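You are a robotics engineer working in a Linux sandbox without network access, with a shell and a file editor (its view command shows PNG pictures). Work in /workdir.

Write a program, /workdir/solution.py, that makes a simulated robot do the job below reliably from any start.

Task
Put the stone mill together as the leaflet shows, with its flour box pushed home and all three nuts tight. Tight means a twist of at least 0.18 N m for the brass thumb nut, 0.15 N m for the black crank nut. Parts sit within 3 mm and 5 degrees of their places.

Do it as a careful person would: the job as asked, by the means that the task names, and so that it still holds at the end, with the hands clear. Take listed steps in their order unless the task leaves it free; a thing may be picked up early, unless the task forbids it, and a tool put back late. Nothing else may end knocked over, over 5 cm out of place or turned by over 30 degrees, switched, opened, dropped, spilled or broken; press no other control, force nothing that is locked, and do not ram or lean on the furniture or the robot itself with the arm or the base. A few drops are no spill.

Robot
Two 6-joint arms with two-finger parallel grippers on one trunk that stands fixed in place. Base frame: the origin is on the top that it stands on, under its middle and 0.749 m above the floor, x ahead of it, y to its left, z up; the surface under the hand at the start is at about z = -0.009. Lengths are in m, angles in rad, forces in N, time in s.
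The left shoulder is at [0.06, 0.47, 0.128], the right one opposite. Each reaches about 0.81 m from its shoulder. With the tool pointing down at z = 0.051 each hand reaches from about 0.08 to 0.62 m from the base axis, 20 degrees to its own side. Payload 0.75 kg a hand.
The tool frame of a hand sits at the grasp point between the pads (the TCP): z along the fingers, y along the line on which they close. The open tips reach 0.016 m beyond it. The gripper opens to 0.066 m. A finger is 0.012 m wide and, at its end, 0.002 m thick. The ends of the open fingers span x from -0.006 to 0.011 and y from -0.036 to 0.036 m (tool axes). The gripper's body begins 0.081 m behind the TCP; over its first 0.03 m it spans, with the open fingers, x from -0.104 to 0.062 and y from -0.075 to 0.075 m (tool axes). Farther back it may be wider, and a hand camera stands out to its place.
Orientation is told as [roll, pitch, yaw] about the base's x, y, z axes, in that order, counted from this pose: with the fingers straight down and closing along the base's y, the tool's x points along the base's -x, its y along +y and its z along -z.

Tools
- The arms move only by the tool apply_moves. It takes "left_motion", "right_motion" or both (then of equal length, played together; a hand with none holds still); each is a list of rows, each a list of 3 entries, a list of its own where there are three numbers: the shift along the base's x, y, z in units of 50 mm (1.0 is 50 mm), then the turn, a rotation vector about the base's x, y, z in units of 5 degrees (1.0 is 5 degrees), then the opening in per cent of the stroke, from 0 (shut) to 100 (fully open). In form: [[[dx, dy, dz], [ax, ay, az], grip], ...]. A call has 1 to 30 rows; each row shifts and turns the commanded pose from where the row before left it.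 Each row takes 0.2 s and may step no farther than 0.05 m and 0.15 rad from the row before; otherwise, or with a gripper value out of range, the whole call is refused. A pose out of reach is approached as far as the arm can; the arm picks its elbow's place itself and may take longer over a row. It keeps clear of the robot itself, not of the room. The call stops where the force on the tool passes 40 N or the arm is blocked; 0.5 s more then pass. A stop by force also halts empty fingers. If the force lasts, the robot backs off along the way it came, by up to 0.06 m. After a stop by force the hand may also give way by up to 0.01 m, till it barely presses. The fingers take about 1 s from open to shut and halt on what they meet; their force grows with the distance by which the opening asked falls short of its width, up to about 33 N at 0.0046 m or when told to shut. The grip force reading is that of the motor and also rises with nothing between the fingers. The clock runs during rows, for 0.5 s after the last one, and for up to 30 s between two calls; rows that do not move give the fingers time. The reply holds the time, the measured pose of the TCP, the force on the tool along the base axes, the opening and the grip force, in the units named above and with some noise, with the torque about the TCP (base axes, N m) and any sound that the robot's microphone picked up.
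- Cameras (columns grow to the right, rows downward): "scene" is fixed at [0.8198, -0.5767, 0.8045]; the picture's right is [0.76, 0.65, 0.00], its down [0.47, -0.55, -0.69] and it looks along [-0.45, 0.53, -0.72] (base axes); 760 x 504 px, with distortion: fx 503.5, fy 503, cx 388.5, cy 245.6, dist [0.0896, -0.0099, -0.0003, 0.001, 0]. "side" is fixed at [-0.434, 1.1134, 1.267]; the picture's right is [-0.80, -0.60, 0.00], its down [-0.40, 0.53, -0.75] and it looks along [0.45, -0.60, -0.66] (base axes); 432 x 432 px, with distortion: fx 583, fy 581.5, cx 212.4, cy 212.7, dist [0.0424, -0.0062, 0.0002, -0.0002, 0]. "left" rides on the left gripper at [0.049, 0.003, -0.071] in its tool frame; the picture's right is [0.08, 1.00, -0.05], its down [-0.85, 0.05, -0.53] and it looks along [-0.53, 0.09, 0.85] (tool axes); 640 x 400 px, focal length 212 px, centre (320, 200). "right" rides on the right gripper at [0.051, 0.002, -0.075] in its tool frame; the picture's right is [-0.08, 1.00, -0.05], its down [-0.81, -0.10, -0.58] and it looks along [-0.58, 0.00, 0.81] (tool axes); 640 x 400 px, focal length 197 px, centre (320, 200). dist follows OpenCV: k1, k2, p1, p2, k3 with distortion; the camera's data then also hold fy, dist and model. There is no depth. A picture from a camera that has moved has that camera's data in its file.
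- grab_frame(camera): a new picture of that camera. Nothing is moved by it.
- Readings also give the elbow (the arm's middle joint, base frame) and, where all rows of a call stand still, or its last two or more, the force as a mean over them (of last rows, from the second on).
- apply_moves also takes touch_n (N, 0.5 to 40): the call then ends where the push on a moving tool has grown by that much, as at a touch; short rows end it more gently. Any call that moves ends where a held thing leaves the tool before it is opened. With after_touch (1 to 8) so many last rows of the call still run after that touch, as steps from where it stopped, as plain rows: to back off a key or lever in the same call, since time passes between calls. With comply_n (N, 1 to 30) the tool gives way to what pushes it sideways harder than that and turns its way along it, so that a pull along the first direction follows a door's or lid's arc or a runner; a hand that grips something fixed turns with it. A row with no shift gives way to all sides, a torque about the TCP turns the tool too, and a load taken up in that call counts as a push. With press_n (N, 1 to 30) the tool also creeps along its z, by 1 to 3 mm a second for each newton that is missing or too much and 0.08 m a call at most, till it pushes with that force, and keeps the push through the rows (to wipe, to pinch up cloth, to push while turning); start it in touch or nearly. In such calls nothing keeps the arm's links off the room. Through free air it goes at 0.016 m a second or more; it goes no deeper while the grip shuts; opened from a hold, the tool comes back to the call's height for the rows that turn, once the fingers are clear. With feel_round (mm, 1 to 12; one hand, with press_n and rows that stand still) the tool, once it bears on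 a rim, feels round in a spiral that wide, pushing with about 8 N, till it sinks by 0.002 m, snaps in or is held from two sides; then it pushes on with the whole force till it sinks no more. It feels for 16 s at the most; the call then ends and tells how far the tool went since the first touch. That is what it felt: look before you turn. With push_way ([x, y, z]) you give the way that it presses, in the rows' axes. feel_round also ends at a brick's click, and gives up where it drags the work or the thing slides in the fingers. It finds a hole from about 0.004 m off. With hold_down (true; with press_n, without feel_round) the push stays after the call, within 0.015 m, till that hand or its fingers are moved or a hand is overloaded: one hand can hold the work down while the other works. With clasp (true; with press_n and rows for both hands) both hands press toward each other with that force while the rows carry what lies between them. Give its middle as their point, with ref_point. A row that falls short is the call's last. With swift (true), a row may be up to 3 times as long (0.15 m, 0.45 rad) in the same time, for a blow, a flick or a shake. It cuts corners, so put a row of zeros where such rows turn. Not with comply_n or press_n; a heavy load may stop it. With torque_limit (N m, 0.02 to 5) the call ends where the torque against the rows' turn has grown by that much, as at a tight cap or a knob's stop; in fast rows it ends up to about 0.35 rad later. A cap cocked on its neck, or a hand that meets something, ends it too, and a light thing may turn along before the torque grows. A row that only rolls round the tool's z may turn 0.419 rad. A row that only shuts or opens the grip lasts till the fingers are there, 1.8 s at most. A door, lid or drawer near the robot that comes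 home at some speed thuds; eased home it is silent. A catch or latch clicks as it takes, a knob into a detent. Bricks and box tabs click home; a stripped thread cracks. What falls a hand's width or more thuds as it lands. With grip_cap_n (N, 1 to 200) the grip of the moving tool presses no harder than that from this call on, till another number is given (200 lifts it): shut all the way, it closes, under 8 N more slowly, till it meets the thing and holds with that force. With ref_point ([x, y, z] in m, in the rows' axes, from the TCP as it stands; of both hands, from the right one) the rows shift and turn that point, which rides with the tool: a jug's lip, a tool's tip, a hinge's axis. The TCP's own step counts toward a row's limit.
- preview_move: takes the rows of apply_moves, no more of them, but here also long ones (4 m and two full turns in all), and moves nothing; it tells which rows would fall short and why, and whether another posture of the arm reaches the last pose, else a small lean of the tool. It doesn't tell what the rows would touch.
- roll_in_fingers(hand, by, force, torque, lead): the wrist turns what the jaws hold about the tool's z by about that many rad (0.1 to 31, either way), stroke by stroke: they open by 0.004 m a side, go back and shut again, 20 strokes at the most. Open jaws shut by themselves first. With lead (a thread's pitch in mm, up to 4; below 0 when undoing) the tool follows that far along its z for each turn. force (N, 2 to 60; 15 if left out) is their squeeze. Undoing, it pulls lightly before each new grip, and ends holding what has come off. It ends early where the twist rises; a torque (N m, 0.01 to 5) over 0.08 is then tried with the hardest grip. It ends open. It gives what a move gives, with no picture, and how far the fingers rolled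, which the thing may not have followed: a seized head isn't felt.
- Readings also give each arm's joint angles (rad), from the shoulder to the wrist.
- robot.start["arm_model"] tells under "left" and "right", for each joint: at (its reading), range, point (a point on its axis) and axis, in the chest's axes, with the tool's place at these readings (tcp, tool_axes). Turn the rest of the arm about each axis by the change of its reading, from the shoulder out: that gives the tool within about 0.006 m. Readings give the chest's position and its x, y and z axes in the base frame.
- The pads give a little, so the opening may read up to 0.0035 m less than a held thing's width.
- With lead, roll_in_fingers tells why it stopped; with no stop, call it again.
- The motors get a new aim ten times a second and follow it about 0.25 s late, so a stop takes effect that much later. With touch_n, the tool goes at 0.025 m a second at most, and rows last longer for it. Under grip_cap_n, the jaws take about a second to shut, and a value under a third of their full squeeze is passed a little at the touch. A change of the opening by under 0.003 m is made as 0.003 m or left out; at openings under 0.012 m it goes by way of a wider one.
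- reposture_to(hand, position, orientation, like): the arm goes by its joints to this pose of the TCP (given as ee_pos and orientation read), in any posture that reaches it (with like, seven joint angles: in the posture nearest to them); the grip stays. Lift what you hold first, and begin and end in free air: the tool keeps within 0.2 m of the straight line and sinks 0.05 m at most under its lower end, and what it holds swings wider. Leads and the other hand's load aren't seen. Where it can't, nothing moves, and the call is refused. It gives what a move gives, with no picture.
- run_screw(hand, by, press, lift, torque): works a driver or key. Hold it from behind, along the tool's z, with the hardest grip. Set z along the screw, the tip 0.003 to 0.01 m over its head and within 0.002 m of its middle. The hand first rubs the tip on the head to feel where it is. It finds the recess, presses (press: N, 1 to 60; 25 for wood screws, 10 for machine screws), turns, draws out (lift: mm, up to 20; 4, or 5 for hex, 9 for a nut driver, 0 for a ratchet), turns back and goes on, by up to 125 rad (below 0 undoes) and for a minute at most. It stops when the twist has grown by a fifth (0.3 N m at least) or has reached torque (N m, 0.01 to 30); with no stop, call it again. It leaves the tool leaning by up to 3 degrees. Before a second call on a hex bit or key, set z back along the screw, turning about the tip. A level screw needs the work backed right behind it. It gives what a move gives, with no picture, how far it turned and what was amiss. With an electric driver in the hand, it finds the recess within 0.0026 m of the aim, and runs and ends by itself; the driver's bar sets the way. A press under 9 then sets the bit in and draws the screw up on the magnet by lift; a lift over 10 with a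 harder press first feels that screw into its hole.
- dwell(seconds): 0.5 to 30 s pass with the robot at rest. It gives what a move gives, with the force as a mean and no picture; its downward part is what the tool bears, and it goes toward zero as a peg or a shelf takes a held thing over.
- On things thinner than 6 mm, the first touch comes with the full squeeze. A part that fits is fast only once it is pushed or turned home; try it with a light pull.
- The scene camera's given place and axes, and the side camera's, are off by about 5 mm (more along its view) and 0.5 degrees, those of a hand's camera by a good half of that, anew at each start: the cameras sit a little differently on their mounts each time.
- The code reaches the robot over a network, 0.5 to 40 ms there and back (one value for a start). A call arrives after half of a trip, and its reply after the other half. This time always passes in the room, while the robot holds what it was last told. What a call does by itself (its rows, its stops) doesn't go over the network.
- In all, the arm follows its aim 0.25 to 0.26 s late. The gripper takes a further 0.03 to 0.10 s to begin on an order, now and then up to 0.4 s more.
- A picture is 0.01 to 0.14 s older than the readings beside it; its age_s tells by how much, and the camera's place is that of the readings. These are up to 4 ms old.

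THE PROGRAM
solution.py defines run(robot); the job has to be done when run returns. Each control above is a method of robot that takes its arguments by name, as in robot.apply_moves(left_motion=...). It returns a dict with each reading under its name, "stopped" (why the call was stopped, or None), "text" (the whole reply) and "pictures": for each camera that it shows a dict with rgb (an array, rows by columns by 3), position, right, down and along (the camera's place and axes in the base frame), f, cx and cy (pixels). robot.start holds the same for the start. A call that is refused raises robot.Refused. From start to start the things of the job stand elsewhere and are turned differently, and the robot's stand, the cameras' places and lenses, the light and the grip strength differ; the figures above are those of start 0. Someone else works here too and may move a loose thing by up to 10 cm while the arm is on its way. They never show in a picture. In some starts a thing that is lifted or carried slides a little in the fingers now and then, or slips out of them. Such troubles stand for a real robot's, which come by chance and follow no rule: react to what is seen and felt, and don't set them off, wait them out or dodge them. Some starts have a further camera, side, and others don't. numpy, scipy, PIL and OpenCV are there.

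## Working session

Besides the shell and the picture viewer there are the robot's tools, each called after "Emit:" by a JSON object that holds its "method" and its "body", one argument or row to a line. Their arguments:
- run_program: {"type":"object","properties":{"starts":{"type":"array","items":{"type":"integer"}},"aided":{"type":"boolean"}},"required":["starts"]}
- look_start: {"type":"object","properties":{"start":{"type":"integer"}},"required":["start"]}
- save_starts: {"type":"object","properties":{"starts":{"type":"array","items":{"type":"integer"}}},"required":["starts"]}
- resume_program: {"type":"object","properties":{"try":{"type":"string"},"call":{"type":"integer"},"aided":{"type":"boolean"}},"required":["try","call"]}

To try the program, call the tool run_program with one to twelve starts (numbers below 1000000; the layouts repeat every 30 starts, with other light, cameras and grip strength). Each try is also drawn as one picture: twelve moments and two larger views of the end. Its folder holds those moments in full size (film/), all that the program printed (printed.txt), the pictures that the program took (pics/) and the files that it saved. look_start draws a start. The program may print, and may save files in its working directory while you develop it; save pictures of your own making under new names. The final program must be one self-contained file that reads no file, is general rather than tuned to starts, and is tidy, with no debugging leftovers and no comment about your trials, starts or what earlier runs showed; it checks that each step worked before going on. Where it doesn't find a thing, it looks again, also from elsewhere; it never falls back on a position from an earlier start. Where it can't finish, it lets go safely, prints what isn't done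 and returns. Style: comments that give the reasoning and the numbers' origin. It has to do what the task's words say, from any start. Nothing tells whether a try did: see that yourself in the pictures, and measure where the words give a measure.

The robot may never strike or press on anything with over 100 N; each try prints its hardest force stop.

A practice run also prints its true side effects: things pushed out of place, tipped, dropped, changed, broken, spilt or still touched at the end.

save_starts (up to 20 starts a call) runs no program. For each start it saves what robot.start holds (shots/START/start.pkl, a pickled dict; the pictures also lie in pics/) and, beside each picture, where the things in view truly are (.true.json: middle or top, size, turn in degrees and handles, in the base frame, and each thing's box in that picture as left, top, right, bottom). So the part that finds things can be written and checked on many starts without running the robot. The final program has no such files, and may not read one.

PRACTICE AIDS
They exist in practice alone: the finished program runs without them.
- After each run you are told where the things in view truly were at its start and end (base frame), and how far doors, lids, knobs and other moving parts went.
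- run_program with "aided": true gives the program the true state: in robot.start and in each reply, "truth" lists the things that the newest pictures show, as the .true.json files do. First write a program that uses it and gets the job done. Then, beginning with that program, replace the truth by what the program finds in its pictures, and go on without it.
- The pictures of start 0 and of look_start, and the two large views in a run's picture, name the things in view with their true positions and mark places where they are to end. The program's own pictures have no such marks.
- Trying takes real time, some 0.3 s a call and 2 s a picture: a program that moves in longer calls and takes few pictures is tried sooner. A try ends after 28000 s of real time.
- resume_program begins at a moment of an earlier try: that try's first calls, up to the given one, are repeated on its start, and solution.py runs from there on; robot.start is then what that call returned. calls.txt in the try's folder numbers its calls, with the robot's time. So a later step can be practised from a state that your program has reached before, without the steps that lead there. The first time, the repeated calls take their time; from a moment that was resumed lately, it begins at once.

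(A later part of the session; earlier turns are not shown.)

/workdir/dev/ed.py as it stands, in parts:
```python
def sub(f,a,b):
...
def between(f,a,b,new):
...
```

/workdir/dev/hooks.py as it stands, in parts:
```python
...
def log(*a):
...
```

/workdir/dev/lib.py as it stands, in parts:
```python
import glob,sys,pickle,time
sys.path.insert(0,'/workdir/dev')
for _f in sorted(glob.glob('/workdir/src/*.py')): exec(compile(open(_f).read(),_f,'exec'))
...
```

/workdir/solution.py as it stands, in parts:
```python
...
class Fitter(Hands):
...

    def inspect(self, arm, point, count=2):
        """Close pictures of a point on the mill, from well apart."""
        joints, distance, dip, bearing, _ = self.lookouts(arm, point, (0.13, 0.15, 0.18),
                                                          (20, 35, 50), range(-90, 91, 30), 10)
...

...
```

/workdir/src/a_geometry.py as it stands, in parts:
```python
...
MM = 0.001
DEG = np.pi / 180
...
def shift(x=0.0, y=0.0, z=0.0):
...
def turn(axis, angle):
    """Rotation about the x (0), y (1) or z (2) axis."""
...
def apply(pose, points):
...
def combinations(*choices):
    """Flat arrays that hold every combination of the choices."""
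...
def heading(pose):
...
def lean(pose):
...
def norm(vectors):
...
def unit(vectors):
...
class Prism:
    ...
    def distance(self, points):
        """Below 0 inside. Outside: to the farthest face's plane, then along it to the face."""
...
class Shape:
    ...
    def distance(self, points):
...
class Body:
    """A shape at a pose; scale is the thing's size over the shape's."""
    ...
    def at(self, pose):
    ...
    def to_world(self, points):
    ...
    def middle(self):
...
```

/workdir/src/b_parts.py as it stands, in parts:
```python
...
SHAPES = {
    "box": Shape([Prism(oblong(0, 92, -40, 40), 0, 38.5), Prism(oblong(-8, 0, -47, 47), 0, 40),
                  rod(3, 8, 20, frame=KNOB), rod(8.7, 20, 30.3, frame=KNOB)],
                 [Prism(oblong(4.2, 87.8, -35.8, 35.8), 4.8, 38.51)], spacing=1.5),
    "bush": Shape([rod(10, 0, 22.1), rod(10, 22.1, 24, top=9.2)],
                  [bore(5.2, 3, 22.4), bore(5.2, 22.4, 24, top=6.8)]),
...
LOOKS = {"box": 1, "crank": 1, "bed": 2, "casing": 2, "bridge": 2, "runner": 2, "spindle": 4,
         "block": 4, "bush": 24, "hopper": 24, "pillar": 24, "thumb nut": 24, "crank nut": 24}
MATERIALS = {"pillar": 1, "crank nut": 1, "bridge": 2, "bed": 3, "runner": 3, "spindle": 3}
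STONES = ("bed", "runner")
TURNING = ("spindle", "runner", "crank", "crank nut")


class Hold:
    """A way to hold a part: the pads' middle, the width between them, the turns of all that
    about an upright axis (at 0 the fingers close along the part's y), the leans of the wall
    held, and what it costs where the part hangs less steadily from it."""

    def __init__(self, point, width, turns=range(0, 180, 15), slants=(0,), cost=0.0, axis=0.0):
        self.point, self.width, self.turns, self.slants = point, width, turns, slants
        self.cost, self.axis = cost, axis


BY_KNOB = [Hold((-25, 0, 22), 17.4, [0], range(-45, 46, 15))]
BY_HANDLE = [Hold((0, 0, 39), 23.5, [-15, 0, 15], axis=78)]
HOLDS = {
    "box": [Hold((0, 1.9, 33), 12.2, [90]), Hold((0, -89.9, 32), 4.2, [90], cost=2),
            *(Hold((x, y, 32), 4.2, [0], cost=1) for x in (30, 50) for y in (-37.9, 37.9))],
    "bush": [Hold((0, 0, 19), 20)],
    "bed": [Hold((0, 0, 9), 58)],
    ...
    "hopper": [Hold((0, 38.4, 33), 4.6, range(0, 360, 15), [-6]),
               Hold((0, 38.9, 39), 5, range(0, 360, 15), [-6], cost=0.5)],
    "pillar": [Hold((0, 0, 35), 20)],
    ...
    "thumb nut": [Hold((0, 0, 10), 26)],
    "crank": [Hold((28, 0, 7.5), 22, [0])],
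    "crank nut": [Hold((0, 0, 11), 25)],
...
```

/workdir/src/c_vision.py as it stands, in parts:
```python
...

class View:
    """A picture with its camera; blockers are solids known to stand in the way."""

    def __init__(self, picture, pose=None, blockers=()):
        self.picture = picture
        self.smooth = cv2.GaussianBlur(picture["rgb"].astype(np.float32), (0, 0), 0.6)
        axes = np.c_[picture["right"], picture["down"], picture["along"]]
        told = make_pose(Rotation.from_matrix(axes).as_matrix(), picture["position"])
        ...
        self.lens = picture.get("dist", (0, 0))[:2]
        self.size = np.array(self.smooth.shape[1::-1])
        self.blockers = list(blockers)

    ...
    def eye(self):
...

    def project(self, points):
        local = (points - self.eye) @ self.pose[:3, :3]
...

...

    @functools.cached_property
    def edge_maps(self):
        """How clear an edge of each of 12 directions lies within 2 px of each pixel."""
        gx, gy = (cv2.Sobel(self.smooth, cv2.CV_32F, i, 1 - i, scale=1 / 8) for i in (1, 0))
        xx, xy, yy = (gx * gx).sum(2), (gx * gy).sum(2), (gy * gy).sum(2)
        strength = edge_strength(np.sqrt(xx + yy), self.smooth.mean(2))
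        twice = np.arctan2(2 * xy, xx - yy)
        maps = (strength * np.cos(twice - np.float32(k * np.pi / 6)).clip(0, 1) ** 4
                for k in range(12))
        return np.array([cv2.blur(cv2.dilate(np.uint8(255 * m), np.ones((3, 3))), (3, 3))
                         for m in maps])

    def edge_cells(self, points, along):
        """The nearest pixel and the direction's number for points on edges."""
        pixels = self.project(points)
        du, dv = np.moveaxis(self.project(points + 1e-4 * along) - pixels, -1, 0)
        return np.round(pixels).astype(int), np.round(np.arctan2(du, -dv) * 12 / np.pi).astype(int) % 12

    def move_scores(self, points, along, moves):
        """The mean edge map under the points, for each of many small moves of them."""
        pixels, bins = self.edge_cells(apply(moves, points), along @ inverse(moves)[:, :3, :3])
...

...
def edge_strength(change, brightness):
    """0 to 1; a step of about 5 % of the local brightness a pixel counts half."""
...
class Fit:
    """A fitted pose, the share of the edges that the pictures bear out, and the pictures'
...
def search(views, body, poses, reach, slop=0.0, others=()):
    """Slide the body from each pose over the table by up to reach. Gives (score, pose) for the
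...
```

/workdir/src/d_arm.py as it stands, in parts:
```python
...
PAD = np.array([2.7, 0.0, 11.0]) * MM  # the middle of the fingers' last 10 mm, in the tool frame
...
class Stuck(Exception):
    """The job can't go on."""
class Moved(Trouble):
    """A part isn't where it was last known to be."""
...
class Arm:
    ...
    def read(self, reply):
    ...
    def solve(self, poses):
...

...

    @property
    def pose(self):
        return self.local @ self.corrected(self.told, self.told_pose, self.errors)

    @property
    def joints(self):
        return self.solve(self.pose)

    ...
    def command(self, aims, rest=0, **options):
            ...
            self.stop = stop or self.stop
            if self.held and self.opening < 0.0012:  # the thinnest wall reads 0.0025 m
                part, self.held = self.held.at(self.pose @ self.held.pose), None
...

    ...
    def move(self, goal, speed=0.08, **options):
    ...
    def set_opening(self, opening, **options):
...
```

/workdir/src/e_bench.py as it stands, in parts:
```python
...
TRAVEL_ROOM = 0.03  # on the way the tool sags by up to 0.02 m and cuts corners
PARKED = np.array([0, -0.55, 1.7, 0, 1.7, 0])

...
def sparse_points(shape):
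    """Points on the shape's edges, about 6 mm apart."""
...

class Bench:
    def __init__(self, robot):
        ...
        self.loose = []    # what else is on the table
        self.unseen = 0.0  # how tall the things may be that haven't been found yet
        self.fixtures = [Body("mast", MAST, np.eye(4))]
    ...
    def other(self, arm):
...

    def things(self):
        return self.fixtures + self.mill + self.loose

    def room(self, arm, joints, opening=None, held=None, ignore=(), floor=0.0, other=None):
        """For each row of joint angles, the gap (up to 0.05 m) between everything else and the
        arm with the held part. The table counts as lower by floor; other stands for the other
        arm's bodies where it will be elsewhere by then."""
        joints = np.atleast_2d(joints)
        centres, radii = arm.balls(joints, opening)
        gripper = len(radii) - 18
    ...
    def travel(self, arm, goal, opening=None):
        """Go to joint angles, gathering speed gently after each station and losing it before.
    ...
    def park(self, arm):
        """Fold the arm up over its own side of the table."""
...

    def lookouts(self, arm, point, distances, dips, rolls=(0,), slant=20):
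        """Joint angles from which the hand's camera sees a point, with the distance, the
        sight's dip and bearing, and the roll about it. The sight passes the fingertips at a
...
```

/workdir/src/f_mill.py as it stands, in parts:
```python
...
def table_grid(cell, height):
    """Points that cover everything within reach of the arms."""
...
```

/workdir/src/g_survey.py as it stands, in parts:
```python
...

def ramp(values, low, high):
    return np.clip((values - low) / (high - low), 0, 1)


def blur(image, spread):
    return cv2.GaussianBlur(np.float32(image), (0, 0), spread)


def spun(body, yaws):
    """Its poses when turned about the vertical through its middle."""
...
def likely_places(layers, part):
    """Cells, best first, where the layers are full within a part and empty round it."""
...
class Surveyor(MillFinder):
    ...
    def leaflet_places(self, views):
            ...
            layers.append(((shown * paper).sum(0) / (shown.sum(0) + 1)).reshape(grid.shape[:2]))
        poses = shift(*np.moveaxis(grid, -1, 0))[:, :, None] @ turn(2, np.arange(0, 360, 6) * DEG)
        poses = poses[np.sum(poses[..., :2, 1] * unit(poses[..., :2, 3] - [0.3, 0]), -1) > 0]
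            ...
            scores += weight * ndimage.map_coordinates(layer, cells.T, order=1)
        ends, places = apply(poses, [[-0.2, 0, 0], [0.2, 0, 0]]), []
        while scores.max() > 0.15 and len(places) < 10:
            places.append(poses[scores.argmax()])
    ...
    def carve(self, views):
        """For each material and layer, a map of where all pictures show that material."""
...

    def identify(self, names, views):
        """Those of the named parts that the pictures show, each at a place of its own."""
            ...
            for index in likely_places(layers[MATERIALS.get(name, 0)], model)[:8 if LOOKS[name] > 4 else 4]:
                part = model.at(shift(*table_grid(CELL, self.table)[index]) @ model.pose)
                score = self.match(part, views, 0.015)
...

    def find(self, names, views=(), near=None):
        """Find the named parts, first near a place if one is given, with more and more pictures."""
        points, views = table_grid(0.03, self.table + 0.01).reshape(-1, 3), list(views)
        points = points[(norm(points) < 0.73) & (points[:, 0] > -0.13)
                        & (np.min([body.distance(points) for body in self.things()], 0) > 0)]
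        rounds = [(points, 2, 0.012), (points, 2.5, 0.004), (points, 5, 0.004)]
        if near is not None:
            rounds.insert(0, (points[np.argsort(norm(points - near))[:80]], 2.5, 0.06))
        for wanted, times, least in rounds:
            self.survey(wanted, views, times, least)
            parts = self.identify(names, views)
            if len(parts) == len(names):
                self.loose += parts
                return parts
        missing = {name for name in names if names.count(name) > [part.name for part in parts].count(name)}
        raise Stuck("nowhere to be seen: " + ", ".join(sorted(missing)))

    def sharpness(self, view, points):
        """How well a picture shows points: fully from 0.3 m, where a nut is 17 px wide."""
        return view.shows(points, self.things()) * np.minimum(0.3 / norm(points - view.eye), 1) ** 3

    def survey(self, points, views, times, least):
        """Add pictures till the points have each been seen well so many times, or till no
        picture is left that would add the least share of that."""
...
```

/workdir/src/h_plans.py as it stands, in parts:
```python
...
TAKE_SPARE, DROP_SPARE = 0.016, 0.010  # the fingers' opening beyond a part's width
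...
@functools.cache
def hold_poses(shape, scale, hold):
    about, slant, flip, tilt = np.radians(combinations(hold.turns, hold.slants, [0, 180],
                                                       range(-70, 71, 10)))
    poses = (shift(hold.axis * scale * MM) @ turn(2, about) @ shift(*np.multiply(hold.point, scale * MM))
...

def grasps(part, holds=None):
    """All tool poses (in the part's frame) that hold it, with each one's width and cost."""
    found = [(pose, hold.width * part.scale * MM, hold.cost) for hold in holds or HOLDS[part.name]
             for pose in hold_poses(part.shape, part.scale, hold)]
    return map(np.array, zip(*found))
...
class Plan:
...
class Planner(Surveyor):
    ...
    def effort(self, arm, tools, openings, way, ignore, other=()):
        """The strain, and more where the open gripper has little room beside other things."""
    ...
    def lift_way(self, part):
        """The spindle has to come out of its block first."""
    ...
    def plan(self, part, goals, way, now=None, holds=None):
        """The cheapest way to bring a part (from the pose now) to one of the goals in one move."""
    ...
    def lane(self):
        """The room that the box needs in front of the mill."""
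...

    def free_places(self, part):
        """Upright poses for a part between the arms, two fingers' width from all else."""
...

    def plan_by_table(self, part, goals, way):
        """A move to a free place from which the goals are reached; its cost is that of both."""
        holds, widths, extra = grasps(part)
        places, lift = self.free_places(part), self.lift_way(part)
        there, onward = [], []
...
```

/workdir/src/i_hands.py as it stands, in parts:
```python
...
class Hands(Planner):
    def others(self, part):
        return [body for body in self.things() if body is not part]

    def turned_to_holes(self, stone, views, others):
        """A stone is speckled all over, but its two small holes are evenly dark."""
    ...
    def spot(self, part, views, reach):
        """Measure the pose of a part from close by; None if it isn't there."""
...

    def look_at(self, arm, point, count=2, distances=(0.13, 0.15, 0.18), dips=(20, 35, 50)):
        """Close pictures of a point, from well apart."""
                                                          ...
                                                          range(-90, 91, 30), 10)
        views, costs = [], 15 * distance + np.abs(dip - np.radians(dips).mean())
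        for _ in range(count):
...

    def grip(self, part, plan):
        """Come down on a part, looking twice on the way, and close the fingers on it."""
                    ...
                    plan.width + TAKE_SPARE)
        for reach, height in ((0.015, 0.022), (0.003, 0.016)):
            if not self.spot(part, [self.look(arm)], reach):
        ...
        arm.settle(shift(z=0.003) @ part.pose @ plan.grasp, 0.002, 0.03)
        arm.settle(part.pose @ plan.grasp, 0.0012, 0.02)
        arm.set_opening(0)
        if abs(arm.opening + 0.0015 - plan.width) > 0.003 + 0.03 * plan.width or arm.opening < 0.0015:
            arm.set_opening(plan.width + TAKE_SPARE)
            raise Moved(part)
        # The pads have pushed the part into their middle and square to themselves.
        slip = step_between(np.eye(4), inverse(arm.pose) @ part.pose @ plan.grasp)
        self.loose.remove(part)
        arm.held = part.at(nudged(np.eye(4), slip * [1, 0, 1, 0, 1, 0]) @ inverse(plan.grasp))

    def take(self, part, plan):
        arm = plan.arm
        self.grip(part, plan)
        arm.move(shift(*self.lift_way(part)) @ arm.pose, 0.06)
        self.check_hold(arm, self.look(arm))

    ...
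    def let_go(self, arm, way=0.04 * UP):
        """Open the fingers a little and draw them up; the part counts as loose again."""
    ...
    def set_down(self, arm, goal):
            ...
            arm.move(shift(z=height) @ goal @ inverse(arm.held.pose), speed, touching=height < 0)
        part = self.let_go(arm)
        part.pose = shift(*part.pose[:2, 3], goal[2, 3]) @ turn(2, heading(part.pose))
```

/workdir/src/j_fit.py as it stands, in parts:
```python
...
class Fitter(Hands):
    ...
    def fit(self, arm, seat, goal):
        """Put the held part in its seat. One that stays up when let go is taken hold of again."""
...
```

View /workdir/view/a.png

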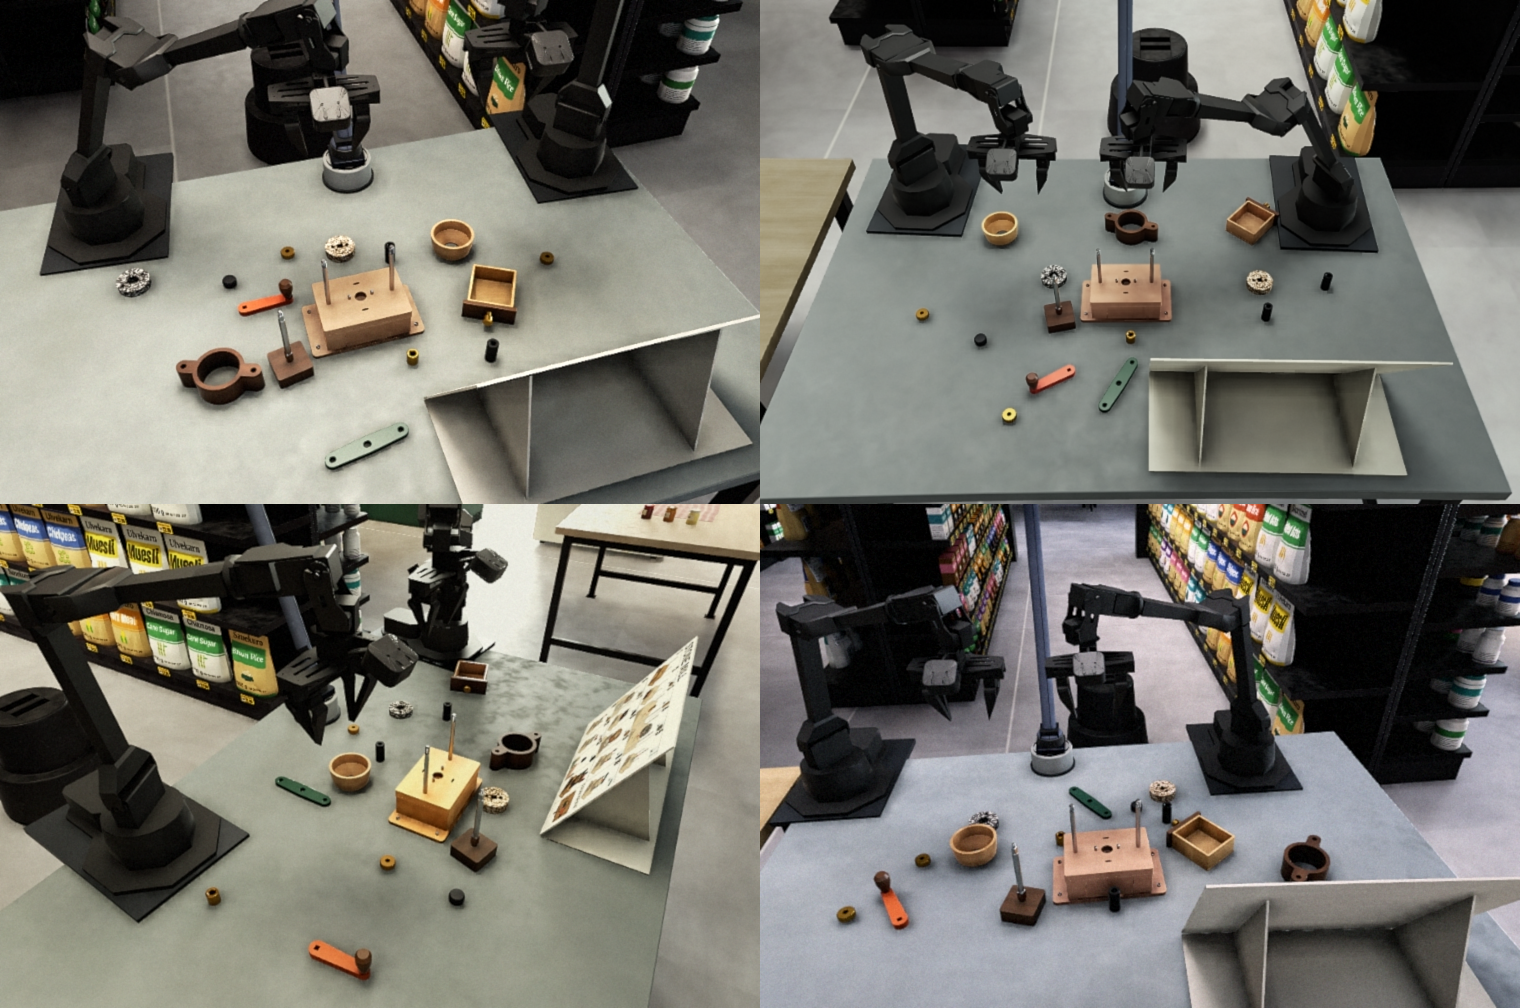

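```bash
cd /workdir && grep "STROKE\|=====\|arc" runs/021_start2/out.log | cut -c1-170 | sed 's/\[(\[/ [/' ; echo; tail -22 runs/018_start15/out.log | cut -c1-160 | grep -v "File\|\^\|return"
```

```text
[486 802s] ===== thumb nut 2.1760295727133014 right 170.00000000000003
[516 854s] arc 38 right
[530 881s] STROKE 12 -0.01/-0.02/8 g10 0.06/0.07/-9 0.03/0.03/-7 0.02/0.02/4 0.05/0.05/0  [3.0, -55.0, 171.4], -43, 0), ([-95.0, -38.6, 0.8], 9, 0)]
[540 903s] STROKE 12 -0.02/-0.02/4 g10 0.03/0.03/-1 0.04/0.03/0 0.05/0.05/5 0.06/0.06/1  [3.0, -55.0, 170.4], 47, 0), ([-95.0, -38.6, 0.8], 9, 0)]
[550 925s] STROKE 12 0.02/0.02/0 g10 0.07/0.07/-1 0.07/0.07/0 0.05/0.06/0 0.03/0.03/5  [3.0, -55.0, 169.4], 137, 0), ([-95.0, -38.6, 0.8], 9, 0)]
[560 947s] STROKE 12 -0.01/-0.01/0 g9 0.03/0.03/-1 0.07/0.07/0 0.11/0.11/2 0.06/0.06/5  [3.0, -55.0, 168.3], -133, 0), ([-95.0, -38.6, 0.8], 9, 0)]
[570 969s] STROKE 12 0.01/0.02/0 g10 0.03/0.03/-1 0.11/0.11/-2 0.08/0.08/5 0.05/0.05/3  [3.0, -55.0, 167.3], -43, 0), ([-95.0, -38.6, 0.8], 9, 0)]
[580 992s] STROKE 12 -0.04/-0.05/9 g10 0.02/0.02/-7 0.04/0.04/-4 0.08/0.08/-1 0.07/0.07/0  [3.0, -55.0, 166.3], 46, 0), ([-95.0, -38.6, 0.8], 9, 0)]
[590 1014s] STROKE 12 -0.03/-0.03/4 g10 0.07/0.07/0 0.08/0.07/0 0.03/0.03/5 0.06/0.06/0  [3.0, -55.0, 165.2], 137, 0), ([-95.0, -38.6, 0.8], 9, 0)]
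[600 1035s] STROKE 12 -0.00/-0.01/1 g10 0.08/0.08/-3 0.13/0.13/0 0.14/0.15/0 0.02/0.02/3  [3.0, -55.0, 165.2], -17, 0), ([-95.0, -38.6, 0.8], 9, 0)]
[612 1059s] STROKE 12 0.00/0.00/8 g10 0.19/0.20/-4 0.02/0.02/0 0.07/0.07/-1 0.14/0.14/-1  [3.0, -55.0, 165.2], -31, 0), ([-95.0, -38.6, 0.8], 9, 0)]
[626 1081s] STROKE 18 0.05/0.05/0 g15 0.38/0.39/0  [3.0, -55.0, 165.2], -32, 0), ([-95.0, -38.6, 0.8], 9, 0)]
[638 1096s] STROKE 25 -0.02/-0.02/12 g22 0.23/0.24/2  [3.0, -55.0, 165.2], -34, 0), ([-95.0, -38.6, 0.8], 9, 0)]
[651 1112s] STROKE 200 -0.05/-0.05/5 g33 0.24/0.25/-1  [3.0, -55.0, 165.2], -39, 0), ([-95.0, -38.6, 0.8], 9, 0)]
[653 1116s] ===== thumb nut 2.589250579084107 right 160.00000000000003
[746 1258s] arc 24 right
[759 1281s] STROKE 12 -0.05/-0.17/0 g10 -0.06/0.07/4 -0.05/0.19/0 0.02/0.22/-1  [3.0, -55.0, 165.2], -39, 0), ([2.1, 57.7, 171.4], -74, 0)]
[768 1298s] STROKE 12 -0.03/-0.13/1 g10 -0.01/0.10/2 -0.05/0.17/-1 0.03/0.23/-2  [3.0, -55.0, 165.2], -39, 0), ([2.1, 57.7, 171.4], 111, 0)]
[776 1314s] STROKE 12 -0.08/0.10/3 g10 -0.03/0.08/4 0.05/0.14/-4 -0.00/0.17/-6  [3.0, -55.0, 165.2], -39, 0), ([2.1, 57.7, 170.4], -61, 0)]
[784 1329s] STROKE 12 0.02/-0.03/0 g10 -0.07/0.07/3 -0.04/0.17/-1 -0.02/0.21/-2  [3.0, -55.0, 165.2], -39, 0), ([2.1, 57.7, 169.4], 136, 0)]
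[796 1348s] STROKE 12 0.11/0.12/0 g10 -0.03/0.06/0 -0.05/0.17/-2 -0.02/0.17/0  [3.0, -55.0, 165.2], -39, 0), ([2.1, 57.7, 169.4], -43, 0)]
[805 1365s] STROKE 12 0.11/0.24/0 g10 -0.07/0.05/3 -0.02/0.20/0 -0.00/0.17/0  [3.0, -55.0, 165.2], -39, 0), ([2.1, 57.7, 168.3], 144, 0)]
[813 1380s] STROKE 12 -0.06/0.05/11 g10 -0.07/0.06/2 -0.08/0.15/-8 -0.02/0.17/-8  [3.0, -55.0, 165.2], -38, 0), ([2.1, 57.7, 168.3], -14, 0)]
[822 1396s] STROKE 12 0.06/-0.12/0 g10 0.01/0.07/3 -0.04/0.15/-1 -0.00/0.16/0  [3.0, -55.0, 165.2], -38, 0), ([2.1, 57.7, 167.3], 167, 0)]
[830 1412s] STROKE 12 0.05/-0.11/1 g10 -0.01/0.10/1 -0.03/0.19/0 0.08/0.20/1  [3.0, -55.0, 165.2], -38, 0), ([2.1, 57.7, 167.3], -6, 0)]
[838 1427s] STROKE 12 0.06/-0.10/5 g10 -0.07/0.06/2 -0.05/0.17/-9 -0.02/0.19/-9  [3.0, -55.0, 165.2], -38, 0), ([2.1, 57.7, 166.3], -163, 0)]
[846 1443s] STROKE 12 -0.01/0.15/1 g10 -0.03/0.07/2 -0.03/0.19/-6 -0.01/0.20/-7  [3.0, -55.0, 165.2], -38, 0), ([2.1, 57.7, 165.2], 17, 0)]
[854 1458s] STROKE 12 -0.07/-0.03/2 g10 -0.01/0.13/3 -0.02/0.16/-5 0.02/0.21/1  [3.0, -55.0, 165.2], -38, 0), ([2.1, 57.7, 165.2], -163, 0)]
[862 1474s] STROKE 12 -0.10/0.08/1 g10 -0.03/0.10/2 0.12/0.33/-5 0.14/0.30/0  [3.0, -55.0, 165.2], -38, 0), ([2.1, 57.7, 165.2], 112, 0)]
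[874 1496s] STROKE 12 -0.73/-1.47/5 g10 -0.06/0.12/9 0.01/0.16/-1 -0.02/0.15/0  [3.0, -55.0, 165.2], -38, 0), ([2.1, 57.7, 165.2], 102, 0)]
[886 1515s] STROKE 12 0.02/0.16/9 g10 0.01/0.13/3 0.10/0.31/-5 0.12/0.37/-7  [3.0, -55.0, 165.2], -38, 0), ([2.1, 57.7, 165.2], 102, 0)]
[894 1531s] STROKE 12 -0.03/-0.10/3 g10 -0.04/0.08/2 0.04/0.26/-6 0.06/0.08/-5  [3.0, -55.0, 165.2], -38, 0), ([2.1, 57.7, 165.2], 102, 0)]
[904 1548s] STROKE 12 0.06/0.20/0 g10 -0.03/0.09/3 0.07/0.28/-1 0.10/0.27/0  [3.0, -55.0, 165.2], -38, 0), ([2.1, 57.7, 165.2], 102, 0)]
[915 1567s] STROKE 12 0.02/-0.10/0 g9 -0.01/0.10/2 0.13/0.35/-1 0.11/0.22/0  [3.0, -55.0, 165.2], -38, 0), ([2.1, 57.7, 165.2], 102, 0)]
[930 1588s] STROKE 18 0.00/-0.22/0 g15 0.12/0.22/2  [3.0, -55.0, 165.2], -38, 0), ([2.1, 57.7, 165.2], 97, 0)]
[942 1604s] STROKE 25 0.07/0.09/0 g23 0.10/0.22/3  [3.0, -55.0, 165.2], -38, 0), ([2.1, 57.7, 165.2], 75, 0)]
[958 1623s] STROKE 200 0.04/-0.10/0 g33 0.02/0.17/4  [3.0, -55.0, 165.2], -38, 0), ([2.1, 57.7, 165.2], 75, 0)]
[960 1626s] ===== crank 2.008885677956907 right 169.99999999999997
[997 1695s] ===== crank nut 2.111403465717549 right 169.99999999999997
[1026 1742s] arc 39 right
[1039 1767s] STROKE 12 0.02/0.02/3 g10 0.04/0.04/-1 0.05/0.04/0 0.08/0.08/7 0.07/0.07/3  [2.0, -0.2, 203.5], -133, 1)]
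[1049 1789s] STROKE 12 -0.02/-0.01/-3 g10 0.07/0.06/0 0.09/0.09/1 0.05/0.04/8 0.07/0.06/7  [2.0, 0.8, 202.4], -51, 0)]
[1059 1812s] STROKE 12 -0.02/-0.02/1 g10 0.05/0.06/-4 0.06/0.06/-4 0.05/0.04/9 0.06/0.06/8  [2.0, 0.8, 201.4], 24, 0)]
[1069 1834s] STROKE 12 0.03/0.02/4 g10 0.06/0.07/-4 0.07/0.06/-4 0.05/0.04/6 0.05/0.06/6  [3.0, 1.8, 201.4], 106, 1)]
[1079 1856s] STROKE 12 0.03/0.03/3 g10 0.07/0.07/0 0.07/0.06/0 0.05/0.05/6 0.05/0.04/7  [4.1, 1.8, 200.4], -177, 0)]
[1089 1879s] STROKE 12 0.06/0.06/5 g10 0.05/0.05/-10 0.06/0.05/1 0.05/0.05/2 0.06/0.07/-1  [3.0, -0.2, 200.4], -102, 1)]
[1100 1902s] STROKE 12 0.03/0.03/6 g9 0.05/0.05/-9 0.03/0.03/-8 0.05/0.05/8 0.03/0.02/7  [2.0, 1.9, 199.3], -25, 0)]
[1112 1926s] STROKE 12 -0.04/-0.03/0 g9 0.05/0.05/-6 0.05/0.06/-10 0.07/0.06/7 0.07/0.07/6  [4.0, -0.2, 199.3], 54, 1)]

[218 438s] ===== runner 4.026151502011207 right 130.0
[222 447s] Traceback (most recent call last):
    try: fn(TAP)
    J.take(part, plan)
    self.spot(part, [self.look(arm)], 0.015)
    setattr(cls, name, lambda self, *a, **k: fn(old, self, *a, **k))
    try: f = old(self, part, views, reach); log('  spot', part.name, 'sup %.2f n %d' % (f.support, f.count), mm(step_between(P, part.pose)), 'z %.1f' % ((part.p
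    raise Lost(f"the {part.name} isn't where it was")
<run_path>.Lost: the runner isn't where it was

[222 447s] cpu 69.756094667
```

```bash
cd /workdir && grep -v "anchor\|File\|\^" runs/018_start15/out.log | sed -n 3,26p | cut -c1-150; python - <<'E'
import pickle,numpy as np
V,M=pickle.load(open('/workdir/runs/018_start15/log.pkl','rb'))
for m in M:
    if m['held']=='bush':print(m['n'],len(m['path']),m['w'],end=' | ')
print()
for nm in('brass bush','beige runner stone'):
  last=None
  for v in V:
    t=[(t['centre'],t['tilt']) for t in v['truth'] if t['name']==nm]
    if t and t!=last:print(nm,v['n'],t,v['tool'][:3,3].round(3));last=t
E
```

```text
[92 265s] ===== bush 3.162967372068262 right 180.0
[96 282s]   spot bush sup 0.63 n 173 [-2.5  3.4 -1.6  0.   0.  -0.1] z -1.6
[97 283s]   settle 1 [ 0.   0.2  0.7 -0.2  0.1 -0.1]
[98 283s]   spot bush sup 0.61 n 194 [ 0.4  0.4  0.4  0.  -0.   1.4] z -1.2
[99 284s]   settle 1 [ 0.1  0.3  0.   0.2 -0.3 -0.3]
[100 285s]   settle 1 [-0.   0.4 -0.5  0.2 -0.2 -0.2]
[101 286s]   settle 1 [-0.5 -0.3 -1.1 -0.1  0.1 -0.2]
[103 289s]    STOP apply_moves stopped in row 4 (right hand): the held thing left the tool; the commanded pose is now the measured one
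[104 289s]   hold sup 0.30 n 44 [-1.8  0.3 -0.1 -0.2 -1.9 -0. ] w 0.0
[109 302s]   hold sup 0.30 n 45 [-0.1 -0.  -0.  -0.  -0.2  0. ] w 0.0
[110 303s]     z 77.4 err [-1.7  0.8  2.6  0.3 -0.   0.3] F [3. 5. 6.]
[111 303s]   hold sup 0.53 n 35 [ 0.5  0.1  8.3 -0.1  8.4 -0. ] w 0.0
[112 304s]     z 69.5 err [-0.3 -1.2 -0.5  0.1 -0.1  0. ] F [-11. -18.  -4.]
[113 305s]     z 67.0 err [ 0.  -0.6  1.3  0.  -0.1 -0.1] F [-4. -7.  2.]
[114 306s]     z 60.5 err [-0.3 -0.  -1.2 -0.3  0.1 -0.2] F [4. 5. 6.]
[115 307s]     z 57.5 err [-0.9  0.8  0.8 -0.1  0.2  0.3] F [ 6.  8. -3.]
[116 308s]     z 49.5 err [ 0.3  1.1  0.6 -0.3  0.1  0.5] F [2. 5. 7.]
[117 308s]   hold sup 0.44 n 20 [-1.2 -0.2 -4.5  0.2 -7.4  0. ] w 0.0
[117 308s]   put [ 0.4  0.3 55.  -7.5  0.6 30.4] []
[126 324s] DONE bush 0.16 [-1.2  0.5 53.2 -0.5 -0.5 30. ] []
[126 324s] STATE bush
[126 324s] ===== bed 3.6830037681599412 right 169.99999999999997
[130 332s]   spot bed sup 0.57 n 285 [-3.9  2.  -1.1 -0.  -0.   0.4] z -1.1
[131 334s]   settle 1 [ 0.6  0.1  1.7  0.  -0.  -0.2]
103 4 0.0 | 106 41 0.0 | 108 5 0.0 | 110 3 0.0 | 112 4 0.0 | 113 1 0.0 | 114 3 0.0 | 115 1 0.0 | 116 2 0.0 | 118 0 0.0299 | 
brass bush 10 [([0.295, -0.196, 0.006], 0)] [ 0.298 -0.115  0.189]
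brass bush 104 [([0.302, -0.194, 0.006], 0)] [ 0.293 -0.188  0.067]
beige runner stone 10 [([0.224, -0.247, 0.003], 0)] [ 0.298 -0.115  0.189]
```

```bash
cd /workdir/dev && cat > /tmp/e1.py <<'E'
import sys; sys.path.insert(0,'/workdir/dev')
from ed import *
# ---- memory
sub('src/c_vision.py','''        self.smooth = cv2.GaussianBlur(picture["rgb"].astype(np.float32), (0, 0), 0.6)
''','')
sub('src/c_vision.py','np.array(self.smooth.shape[1::-1])','np.array(picture["rgb"].shape[1::-1])')
sub('src/c_vision.py','''    def project(self, points):''','''    @property
    @functools.lru_cache(6)  # a few at a time: they are large
    def smooth(self):
        return blur(self.picture["rgb"], 0.6)

    def project(self, points):''')
between('src/c_vision.py','''    @functools.cached_property
    def edge_maps''','    def edge_cells','''    @functools.cached_property
    def gradients(self):
        """The strength and the direction of the edge at each pixel, both from 0 to 255."""
        gx, gy = (cv2.Sobel(self.smooth, cv2.CV_32F, i, 1 - i, scale=1 / 8) for i in (1, 0))
        xx, xy, yy, light = (cv2.transform(colours, np.ones((1, 3)))
                             for colours in (gx * gx, gx * gy, gy * gy, self.smooth))
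        return (np.uint8(255 * edge_strength(np.sqrt(xx + yy), light / 3)),
                np.uint8(cv2.phase(xx - yy, 2 * xy) * 255 / (2 * np.pi)))

    @property
    @functools.lru_cache(8)
    def edge_maps(self):
        """How clear an edge of each of 12 directions lies within 2 px of each pixel."""
        strength, direction = self.gradients
        shares = np.cos(2 * np.pi * (np.arange(0.5, 256) / 255 - np.arange(12)[:, None] / 12))
        maps = (cv2.multiply(strength, cv2.LUT(direction, share), scale=1 / 255)
                for share in np.uint8(255 * shares.clip(0) ** 4))
        return np.array([cv2.blur(cv2.dilate(edges, None), (3, 3)) for edges in maps])

''')
sub('src/c_vision.py','''class View:''','''def ramp(values, low, high):
    return np.clip((values - low) / (high - low), 0, 1)


def blur(image, spread):
    return cv2.GaussianBlur(np.float32(image), (0, 0), spread)


class View:''')
between('src/g_survey.py','def ramp(','def spun(','')
between('src/g_survey.py','''        poses = shift(*np.moveaxis(grid, -1, 0))[:, :, None]''','''        ends, places''','''        everywhere, poses, scores = shift(*grid.reshape(-1, 3).T), [], []
        for trials in (everywhere @ turn(2, yaw * DEG) for yaw in range(0, 360, 6)):
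            facing = np.sum(trials[:, :2, 1] * (trials[:, :2, 3] - [0.3, 0]), 1) > 0
            trials, score = trials[facing], 0
            for (row, layer), x in itertools.product(zip(rows, layers), np.linspace(-0.27, 0.27, 7)):
                cells = (apply(trials, row + [x, 0, 0]) - grid[0, 0])[:, :2] / 0.015
                weight = 1 / 25 if abs(x) < 0.21 and row[2] < 0.265 else -0.5 / 17
                score += weight * ndimage.map_coordinates(layer, cells.T, order=1)
            poses.append(trials[score > 0.15])
            scores.append(score[score > 0.15])
        poses, scores = np.concatenate(poses), np.concatenate(scores)
''')
sub('src/g_survey.py','while scores.max() > 0.15 and','while scores.any() and')

# ---- toppled parts
sub('src/b_parts.py','''TURNING = ("spindle", "runner", "crank", "crank nut")
''','''TURNING = ("spindle", "runner", "crank", "crank nut")
# How else than upright a part can come to lie after a fall, where that makes a difference.
SIDE, HEAD = turn(1, 90 * DEG), turn(1, 180 * DEG)
TOPPLED = {"bush": [SIDE, HEAD], "thumb nut": [SIDE, HEAD], "crank nut": [SIDE, HEAD],
           "pillar": [SIDE], "spindle": [SIDE], "hopper": [turn(1, 82 * DEG), HEAD],
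           "crank": [turn(0, 88 * DEG), turn(0, -88 * DEG)]}


def laid_down(name, scale, axes=np.eye(4)):
    """A part that is turned like axes and lies on z = 0 with its middle over the origin."""
    part = Body(name, SHAPES[name], axes, scale)
    lowest = part.to_world(part.shape.corners)[:, 2].min()
    return part.at(shift(*-part.middle[:2], -lowest) @ axes)


def ways_to_lie(name, scale):
    upright = [] if name == "spindle" else [np.eye(4)]  # it stands only in its block
    return [laid_down(name, scale, axes) for axes in upright + TOPPLED.get(name, [])]
''')
sub('src/b_parts.py','''"bush": [Hold((0, 0, 19), 20)],''','''"bush": [Hold((0, 0, 19), 20), Hold((0, 0, 10), 20, cost=RELAY_ONLY)],''')
sub('src/b_parts.py','''"crank": [Hold((28, 0, 7.5), 22, [0])],''','''"crank": [Hold((28, 0, 7.5), 22, [0]), Hold((0, 0, 39), 23.5, cost=RELAY_ONLY, axis=78)],''')
sub('src/b_parts.py','''[-6], cost=0.5)],''','''[-6], cost=0.5),
               Hold((0, 23.5, 1), 13.2, range(0, 360, 30), cost=RELAY_ONLY)],''')
sub('src/b_parts.py','''BY_KNOB = [''','''RELAY_ONLY = 6  # the cost of a hold that is good enough only for shifting a part on the table
BY_KNOB = [''')
between('src/g_survey.py','''    def identify(self''','''                part = model.at(''','''    def identify(self, names, views, toppled=False):
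        """Those of the named parts that the pictures show, each at a place of its own."""
        layers, found = self.carve(views), []
        for name in dict.fromkeys(names):
            models = ways_to_lie(name, self.scale) if toppled else [laid_down(name, self.scale)]
            material, tries = layers[MATERIALS.get(name, 0)], 8 if LOOKS[name] > 2 else 4
            for model, index in ((model, index) for model in models
                                 for index in likely_places(material, model)[:tries]):
''')
between('src/g_survey.py','''    def find(self''','''    def sharpness''','''    def find(self, names, views=(), near=None):
        """Find the named parts, first near a place if one is given, with more and more pictures.
        The last round begins afresh, in case something was moved meanwhile."""
        points, views = table_grid(0.03, self.table + 0.01).reshape(-1, 3), list(views)
        points = points[(norm(points) < 0.73) & (points[:, 0] > -0.13)
                        & (np.min([body.distance(points) for body in self.things()], 0) > 0)]
        rounds = [(points, views, 2, 0.012), (points, views, 2.5, 0.004), (points, [], 4, 0.004)]
        if near is not None:
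            rounds.insert(0, (points[np.argsort(norm(points - near))[:80]], views, 2.5, 0.06))
        self.unseen = TALLEST if "block" in names else 0.055
        for wanted, views, times, least in rounds:
            toppled = near is not None or not views
            self.survey(wanted, views, times, least)
            parts = self.identify(names, views, toppled)
            if len(parts) == len(names):
                self.loose, self.unseen = self.loose + parts, 0.0
                self.doubtful += [part for part in parts if toppled and part.name in TOPPLED]
                return parts
        seen = [part.name for part in parts]
        missing = sorted({name for name in names if names.count(name) > seen.count(name)})
        raise Stuck("this is nowhere to be seen: " + ", ".join(missing))

''')
sub('src/e_bench.py','''        self.unseen = 0.0 ''','''        self.doubtful = []  # loose parts that may lie another way up than they seemed to
        self.unseen = 0.0 ''')
sub('src/e_bench.py','''PARKED = np''','''TALLEST = 0.155    # of the loose things: the spindle in its block
PARKED = np''')
sub('src/e_bench.py','''    def things(self):''','''    def nearest(self, point):
        return min(self.arms, key=lambda arm: norm(arm.shoulder - point))

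    def things(self):''')
sub('src/e_bench.py','''        return self.fixtures + self.mill + self.loose
''','''        return self.fixtures + self.mill + self.loose

    def others(self, part):
        return [body for body in self.things() if body is not part]

    def named(self, name):
        return next(body for body in self.mill + self.loose if body.name == name)
''')
sub('src/e_bench.py','''class Bench:''','''def gap_to(bodies, part):
    points = part.to_world(sparse_points(part.shape))
    return min(body.distance(points).min() for body in bodies)


class Bench:''')
sub('src/i_hands.py','''    def others(self, part):
        return [body for body in self.things() if body is not part]

''','')

# ---- plans
sub('src/h_plans.py','def hold_poses(shape, scale, hold):','def hold_poses(shape, scale, hold, steepest):')
sub('src/h_plans.py','range(-70, 71, 10)))','range(-steepest, steepest + 1, 10)))')
sub('src/h_plans.py','''    found = [(pose''','''    steepest = 160 if upside_down(part) else 70
    found = [(pose''')
sub('src/h_plans.py','part.scale, hold)]','part.scale, hold, steepest)]')
sub('src/h_plans.py','''def grasps(''','''def upside_down(part):
    return lean(part.pose) > 135 * DEG


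def grasps(''')
between('src/h_plans.py','''    def free_places(''','''    def plan_by_table''','''    def free_places(self, part, on_side=False):
        """Poses for a part on the table between the arms, two fingers' width from all else."""
        model = laid_down(part.name, part.scale, *TOPPLED.get(part.name, [])[:on_side])
        x, y, z = combinations(np.arange(0.12, 0.55, 0.035), np.arange(-0.42, 0.43, 0.035),
                               [self.table + 0.005])
        room = np.min([body.distance(np.c_[x, y, z]) - 0.02 * (body is self.mill[0])
                       for body in [*self.others(part), self.lane()]], 0)
        free = room > norm(model.to_world(model.shape.corners)[:, :2]).max() + 0.025
        looks = 1 if on_side else LOOKS[part.name]
        yaws = np.radians(range(0, 360 // looks, 15 if looks > 1 else 20))
        places = shift(x[free], y[free], self.table)[:, None] @ turn(2, yaws) @ model.pose
        return places.reshape(-1, 4, 4)

''')
sub('src/h_plans.py','''its cost is that of both."""''','''its cost is that of both.
        A part that is upside down comes to lie on its side."""''')
sub('src/h_plans.py','self.free_places(part), self.lift_way(part)','self.free_places(part, bool(upside_down(part))), self.lift_way(part)')
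open('/workdir/src/h_plans.py','a').write('''
    def plan_drag(self, part):
        """Where to hook the shut fingertips 4 mm deep into a flat part's hole, and where to drag
        it: nearer to the shoulder and into the open."""
        best, cramped = Plan(), min(gap_to(self.others(part), part) - 0.002, 0.01)
        about, tilt = np.radians(combinations(range(0, 360, 15), range(-65, 66, 10)))
        lowest = shift(-PAD[0] + 0.0049 * np.sign(tilt), 0, -0.016)  # the tips' lower corner
        ways = 0.07 * turn(2, np.arange(0, 360, 30) * DEG)[:, :3, 0]
        for way, hole, arm in itertools.product(ways, part.shape.holes, self.arms):
            gaps = [gap_to(self.others(part), part.at(shift(*share * way) @ part.pose))
                    for share in (0.3, 0.6, 1)]
            cost = 30 * way @ unit(part.middle - arm.shoulder) - 40 * min(gaps[-1], 0.04)
            if part.shape.high[2] < 20 and min(gaps) > cramped:
                point = np.r_[hole.middle[:2], part.shape.high[2] - 4] * part.scale * MM
                hooks = shift(*point) @ turn(2, about) @ turn(1, np.pi + tilt) @ lowest
                costs = cost + self.effort(arm, part.pose @ hooks, 0, way, [part])
                if costs.min() < best.cost:
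                    best = Plan(costs.min(), arm, hooks[costs.argmin()], 0, shift(*way) @ part.pose)
        return best
''')

# ---- hands
between('src/i_hands.py','''    def grip(self''','''        for reach, height in''','''    def tell_way_up(self, part):
        """Look closely at a part that may have toppled. Each edge that a guess foretells speaks
        for it if it is seen, and against it if not."""
        def evidence(pose):
            fits = []
            for view in views:
                part.pose = pose
                fits.append(self.spot(part, [view], 0.004) or Fit(pose))
            return sum(fit.count * (fit.support - 0.33) for fit in fits)

        arm, guesses = self.nearest(part.middle), []
        self.park(self.other(arm))
        views = self.look_at(arm, part.middle, 3)
        for model in ways_to_lie(part.name, part.scale):
            yaws = np.radians(range(0, 360, 10) if abs(model.pose[2, 2]) < 0.5 or LOOKS[part.name] == 1 else [0])
            poses = shift(*part.middle[:2], self.table) @ turn(2, yaws) @ model.pose
            guesses += [pose for _, pose in search(views, part, poses, 0.015, 0.002, self.others(part))[:6]]
        part.pose = max(guesses, key=evidence)

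    def reach_for(self, part, plan, opening):
        """Come down on a part, looking twice on the way."""
        arm, expected = plan.arm, part.pose
        self.park(self.other(arm))
        arm.local = np.eye(4)
        self.travel(arm, arm.solve(shift(*self.lift_way(part)) @ part.pose @ plan.grasp), opening)
''')
sub('src/i_hands.py','''0.0012, 0.02)
        arm.set_opening(0)''','''0.0012, 0.02)

    def drag(self, part, plan):
        arm = plan.arm
        self.reach_for(part, plan, 0)
        way = plan.goal[:3, 3] - part.pose[:3, 3]
        arm.move(shift(*way[:2], -0.002) @ part.pose @ plan.grasp, 0.03, touching=True)
        arm.move(shift(z=0.04) @ arm.pose, 0.05)
        part.pose = plan.goal
        raise Moved(part, "had to be dragged into reach")

    def grip(self, part, plan):
        arm = plan.arm
        self.reach_for(part, plan, plan.width + TAKE_SPARE)
        arm.set_opening(0)''')
sub('src/i_hands.py','''        part = self.let_go(arm)
        part.pose = shift(*part.pose[:2, 3], goal[2, 3]) @ turn(2, heading(part.pose))''','''        self.let_go(arm).pose = goal''')
sub('src/i_hands.py','''count=2, distances=(0.13, 0.15, 0.18), dips=(20, 35, 50)):''','''count=2):''')
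sub('src/i_hands.py','''point, distances, dips,
                                                          range(-90, 91, 30), 10)''','''point, (0.13, 0.15, 0.18, 0.23),
                                                          (20, 35, 50, 70), range(-90, 91, 30), 10)''')
sub('src/i_hands.py','np.abs(dip - np.radians(dips).mean())','np.abs(dip - 35 * DEG)')
sub('src/d_arm.py','''            if self.held and self.opening''','''            if self.held and stop:  # empty fingers take a second to shut
                self.read(self.robot.dwell(seconds=1))
            if self.held and self.opening''')
E
python /tmp/e1.py && OMP_NUM_THREADS=1 python mem.py; grep -h "dwell" /workdir/runs/0*/calls.txt | head -2
```

```text
0 ['10948', '3256', '7692']
import ['106376', '51324', '53320']
views ['134216', '78460', '55756']
identify 30 ['267148', '172076', '61668']
leaf 2 ['267148', '172088', '61796']
3 5.6 s dwell
4 7.1 s dwell
```

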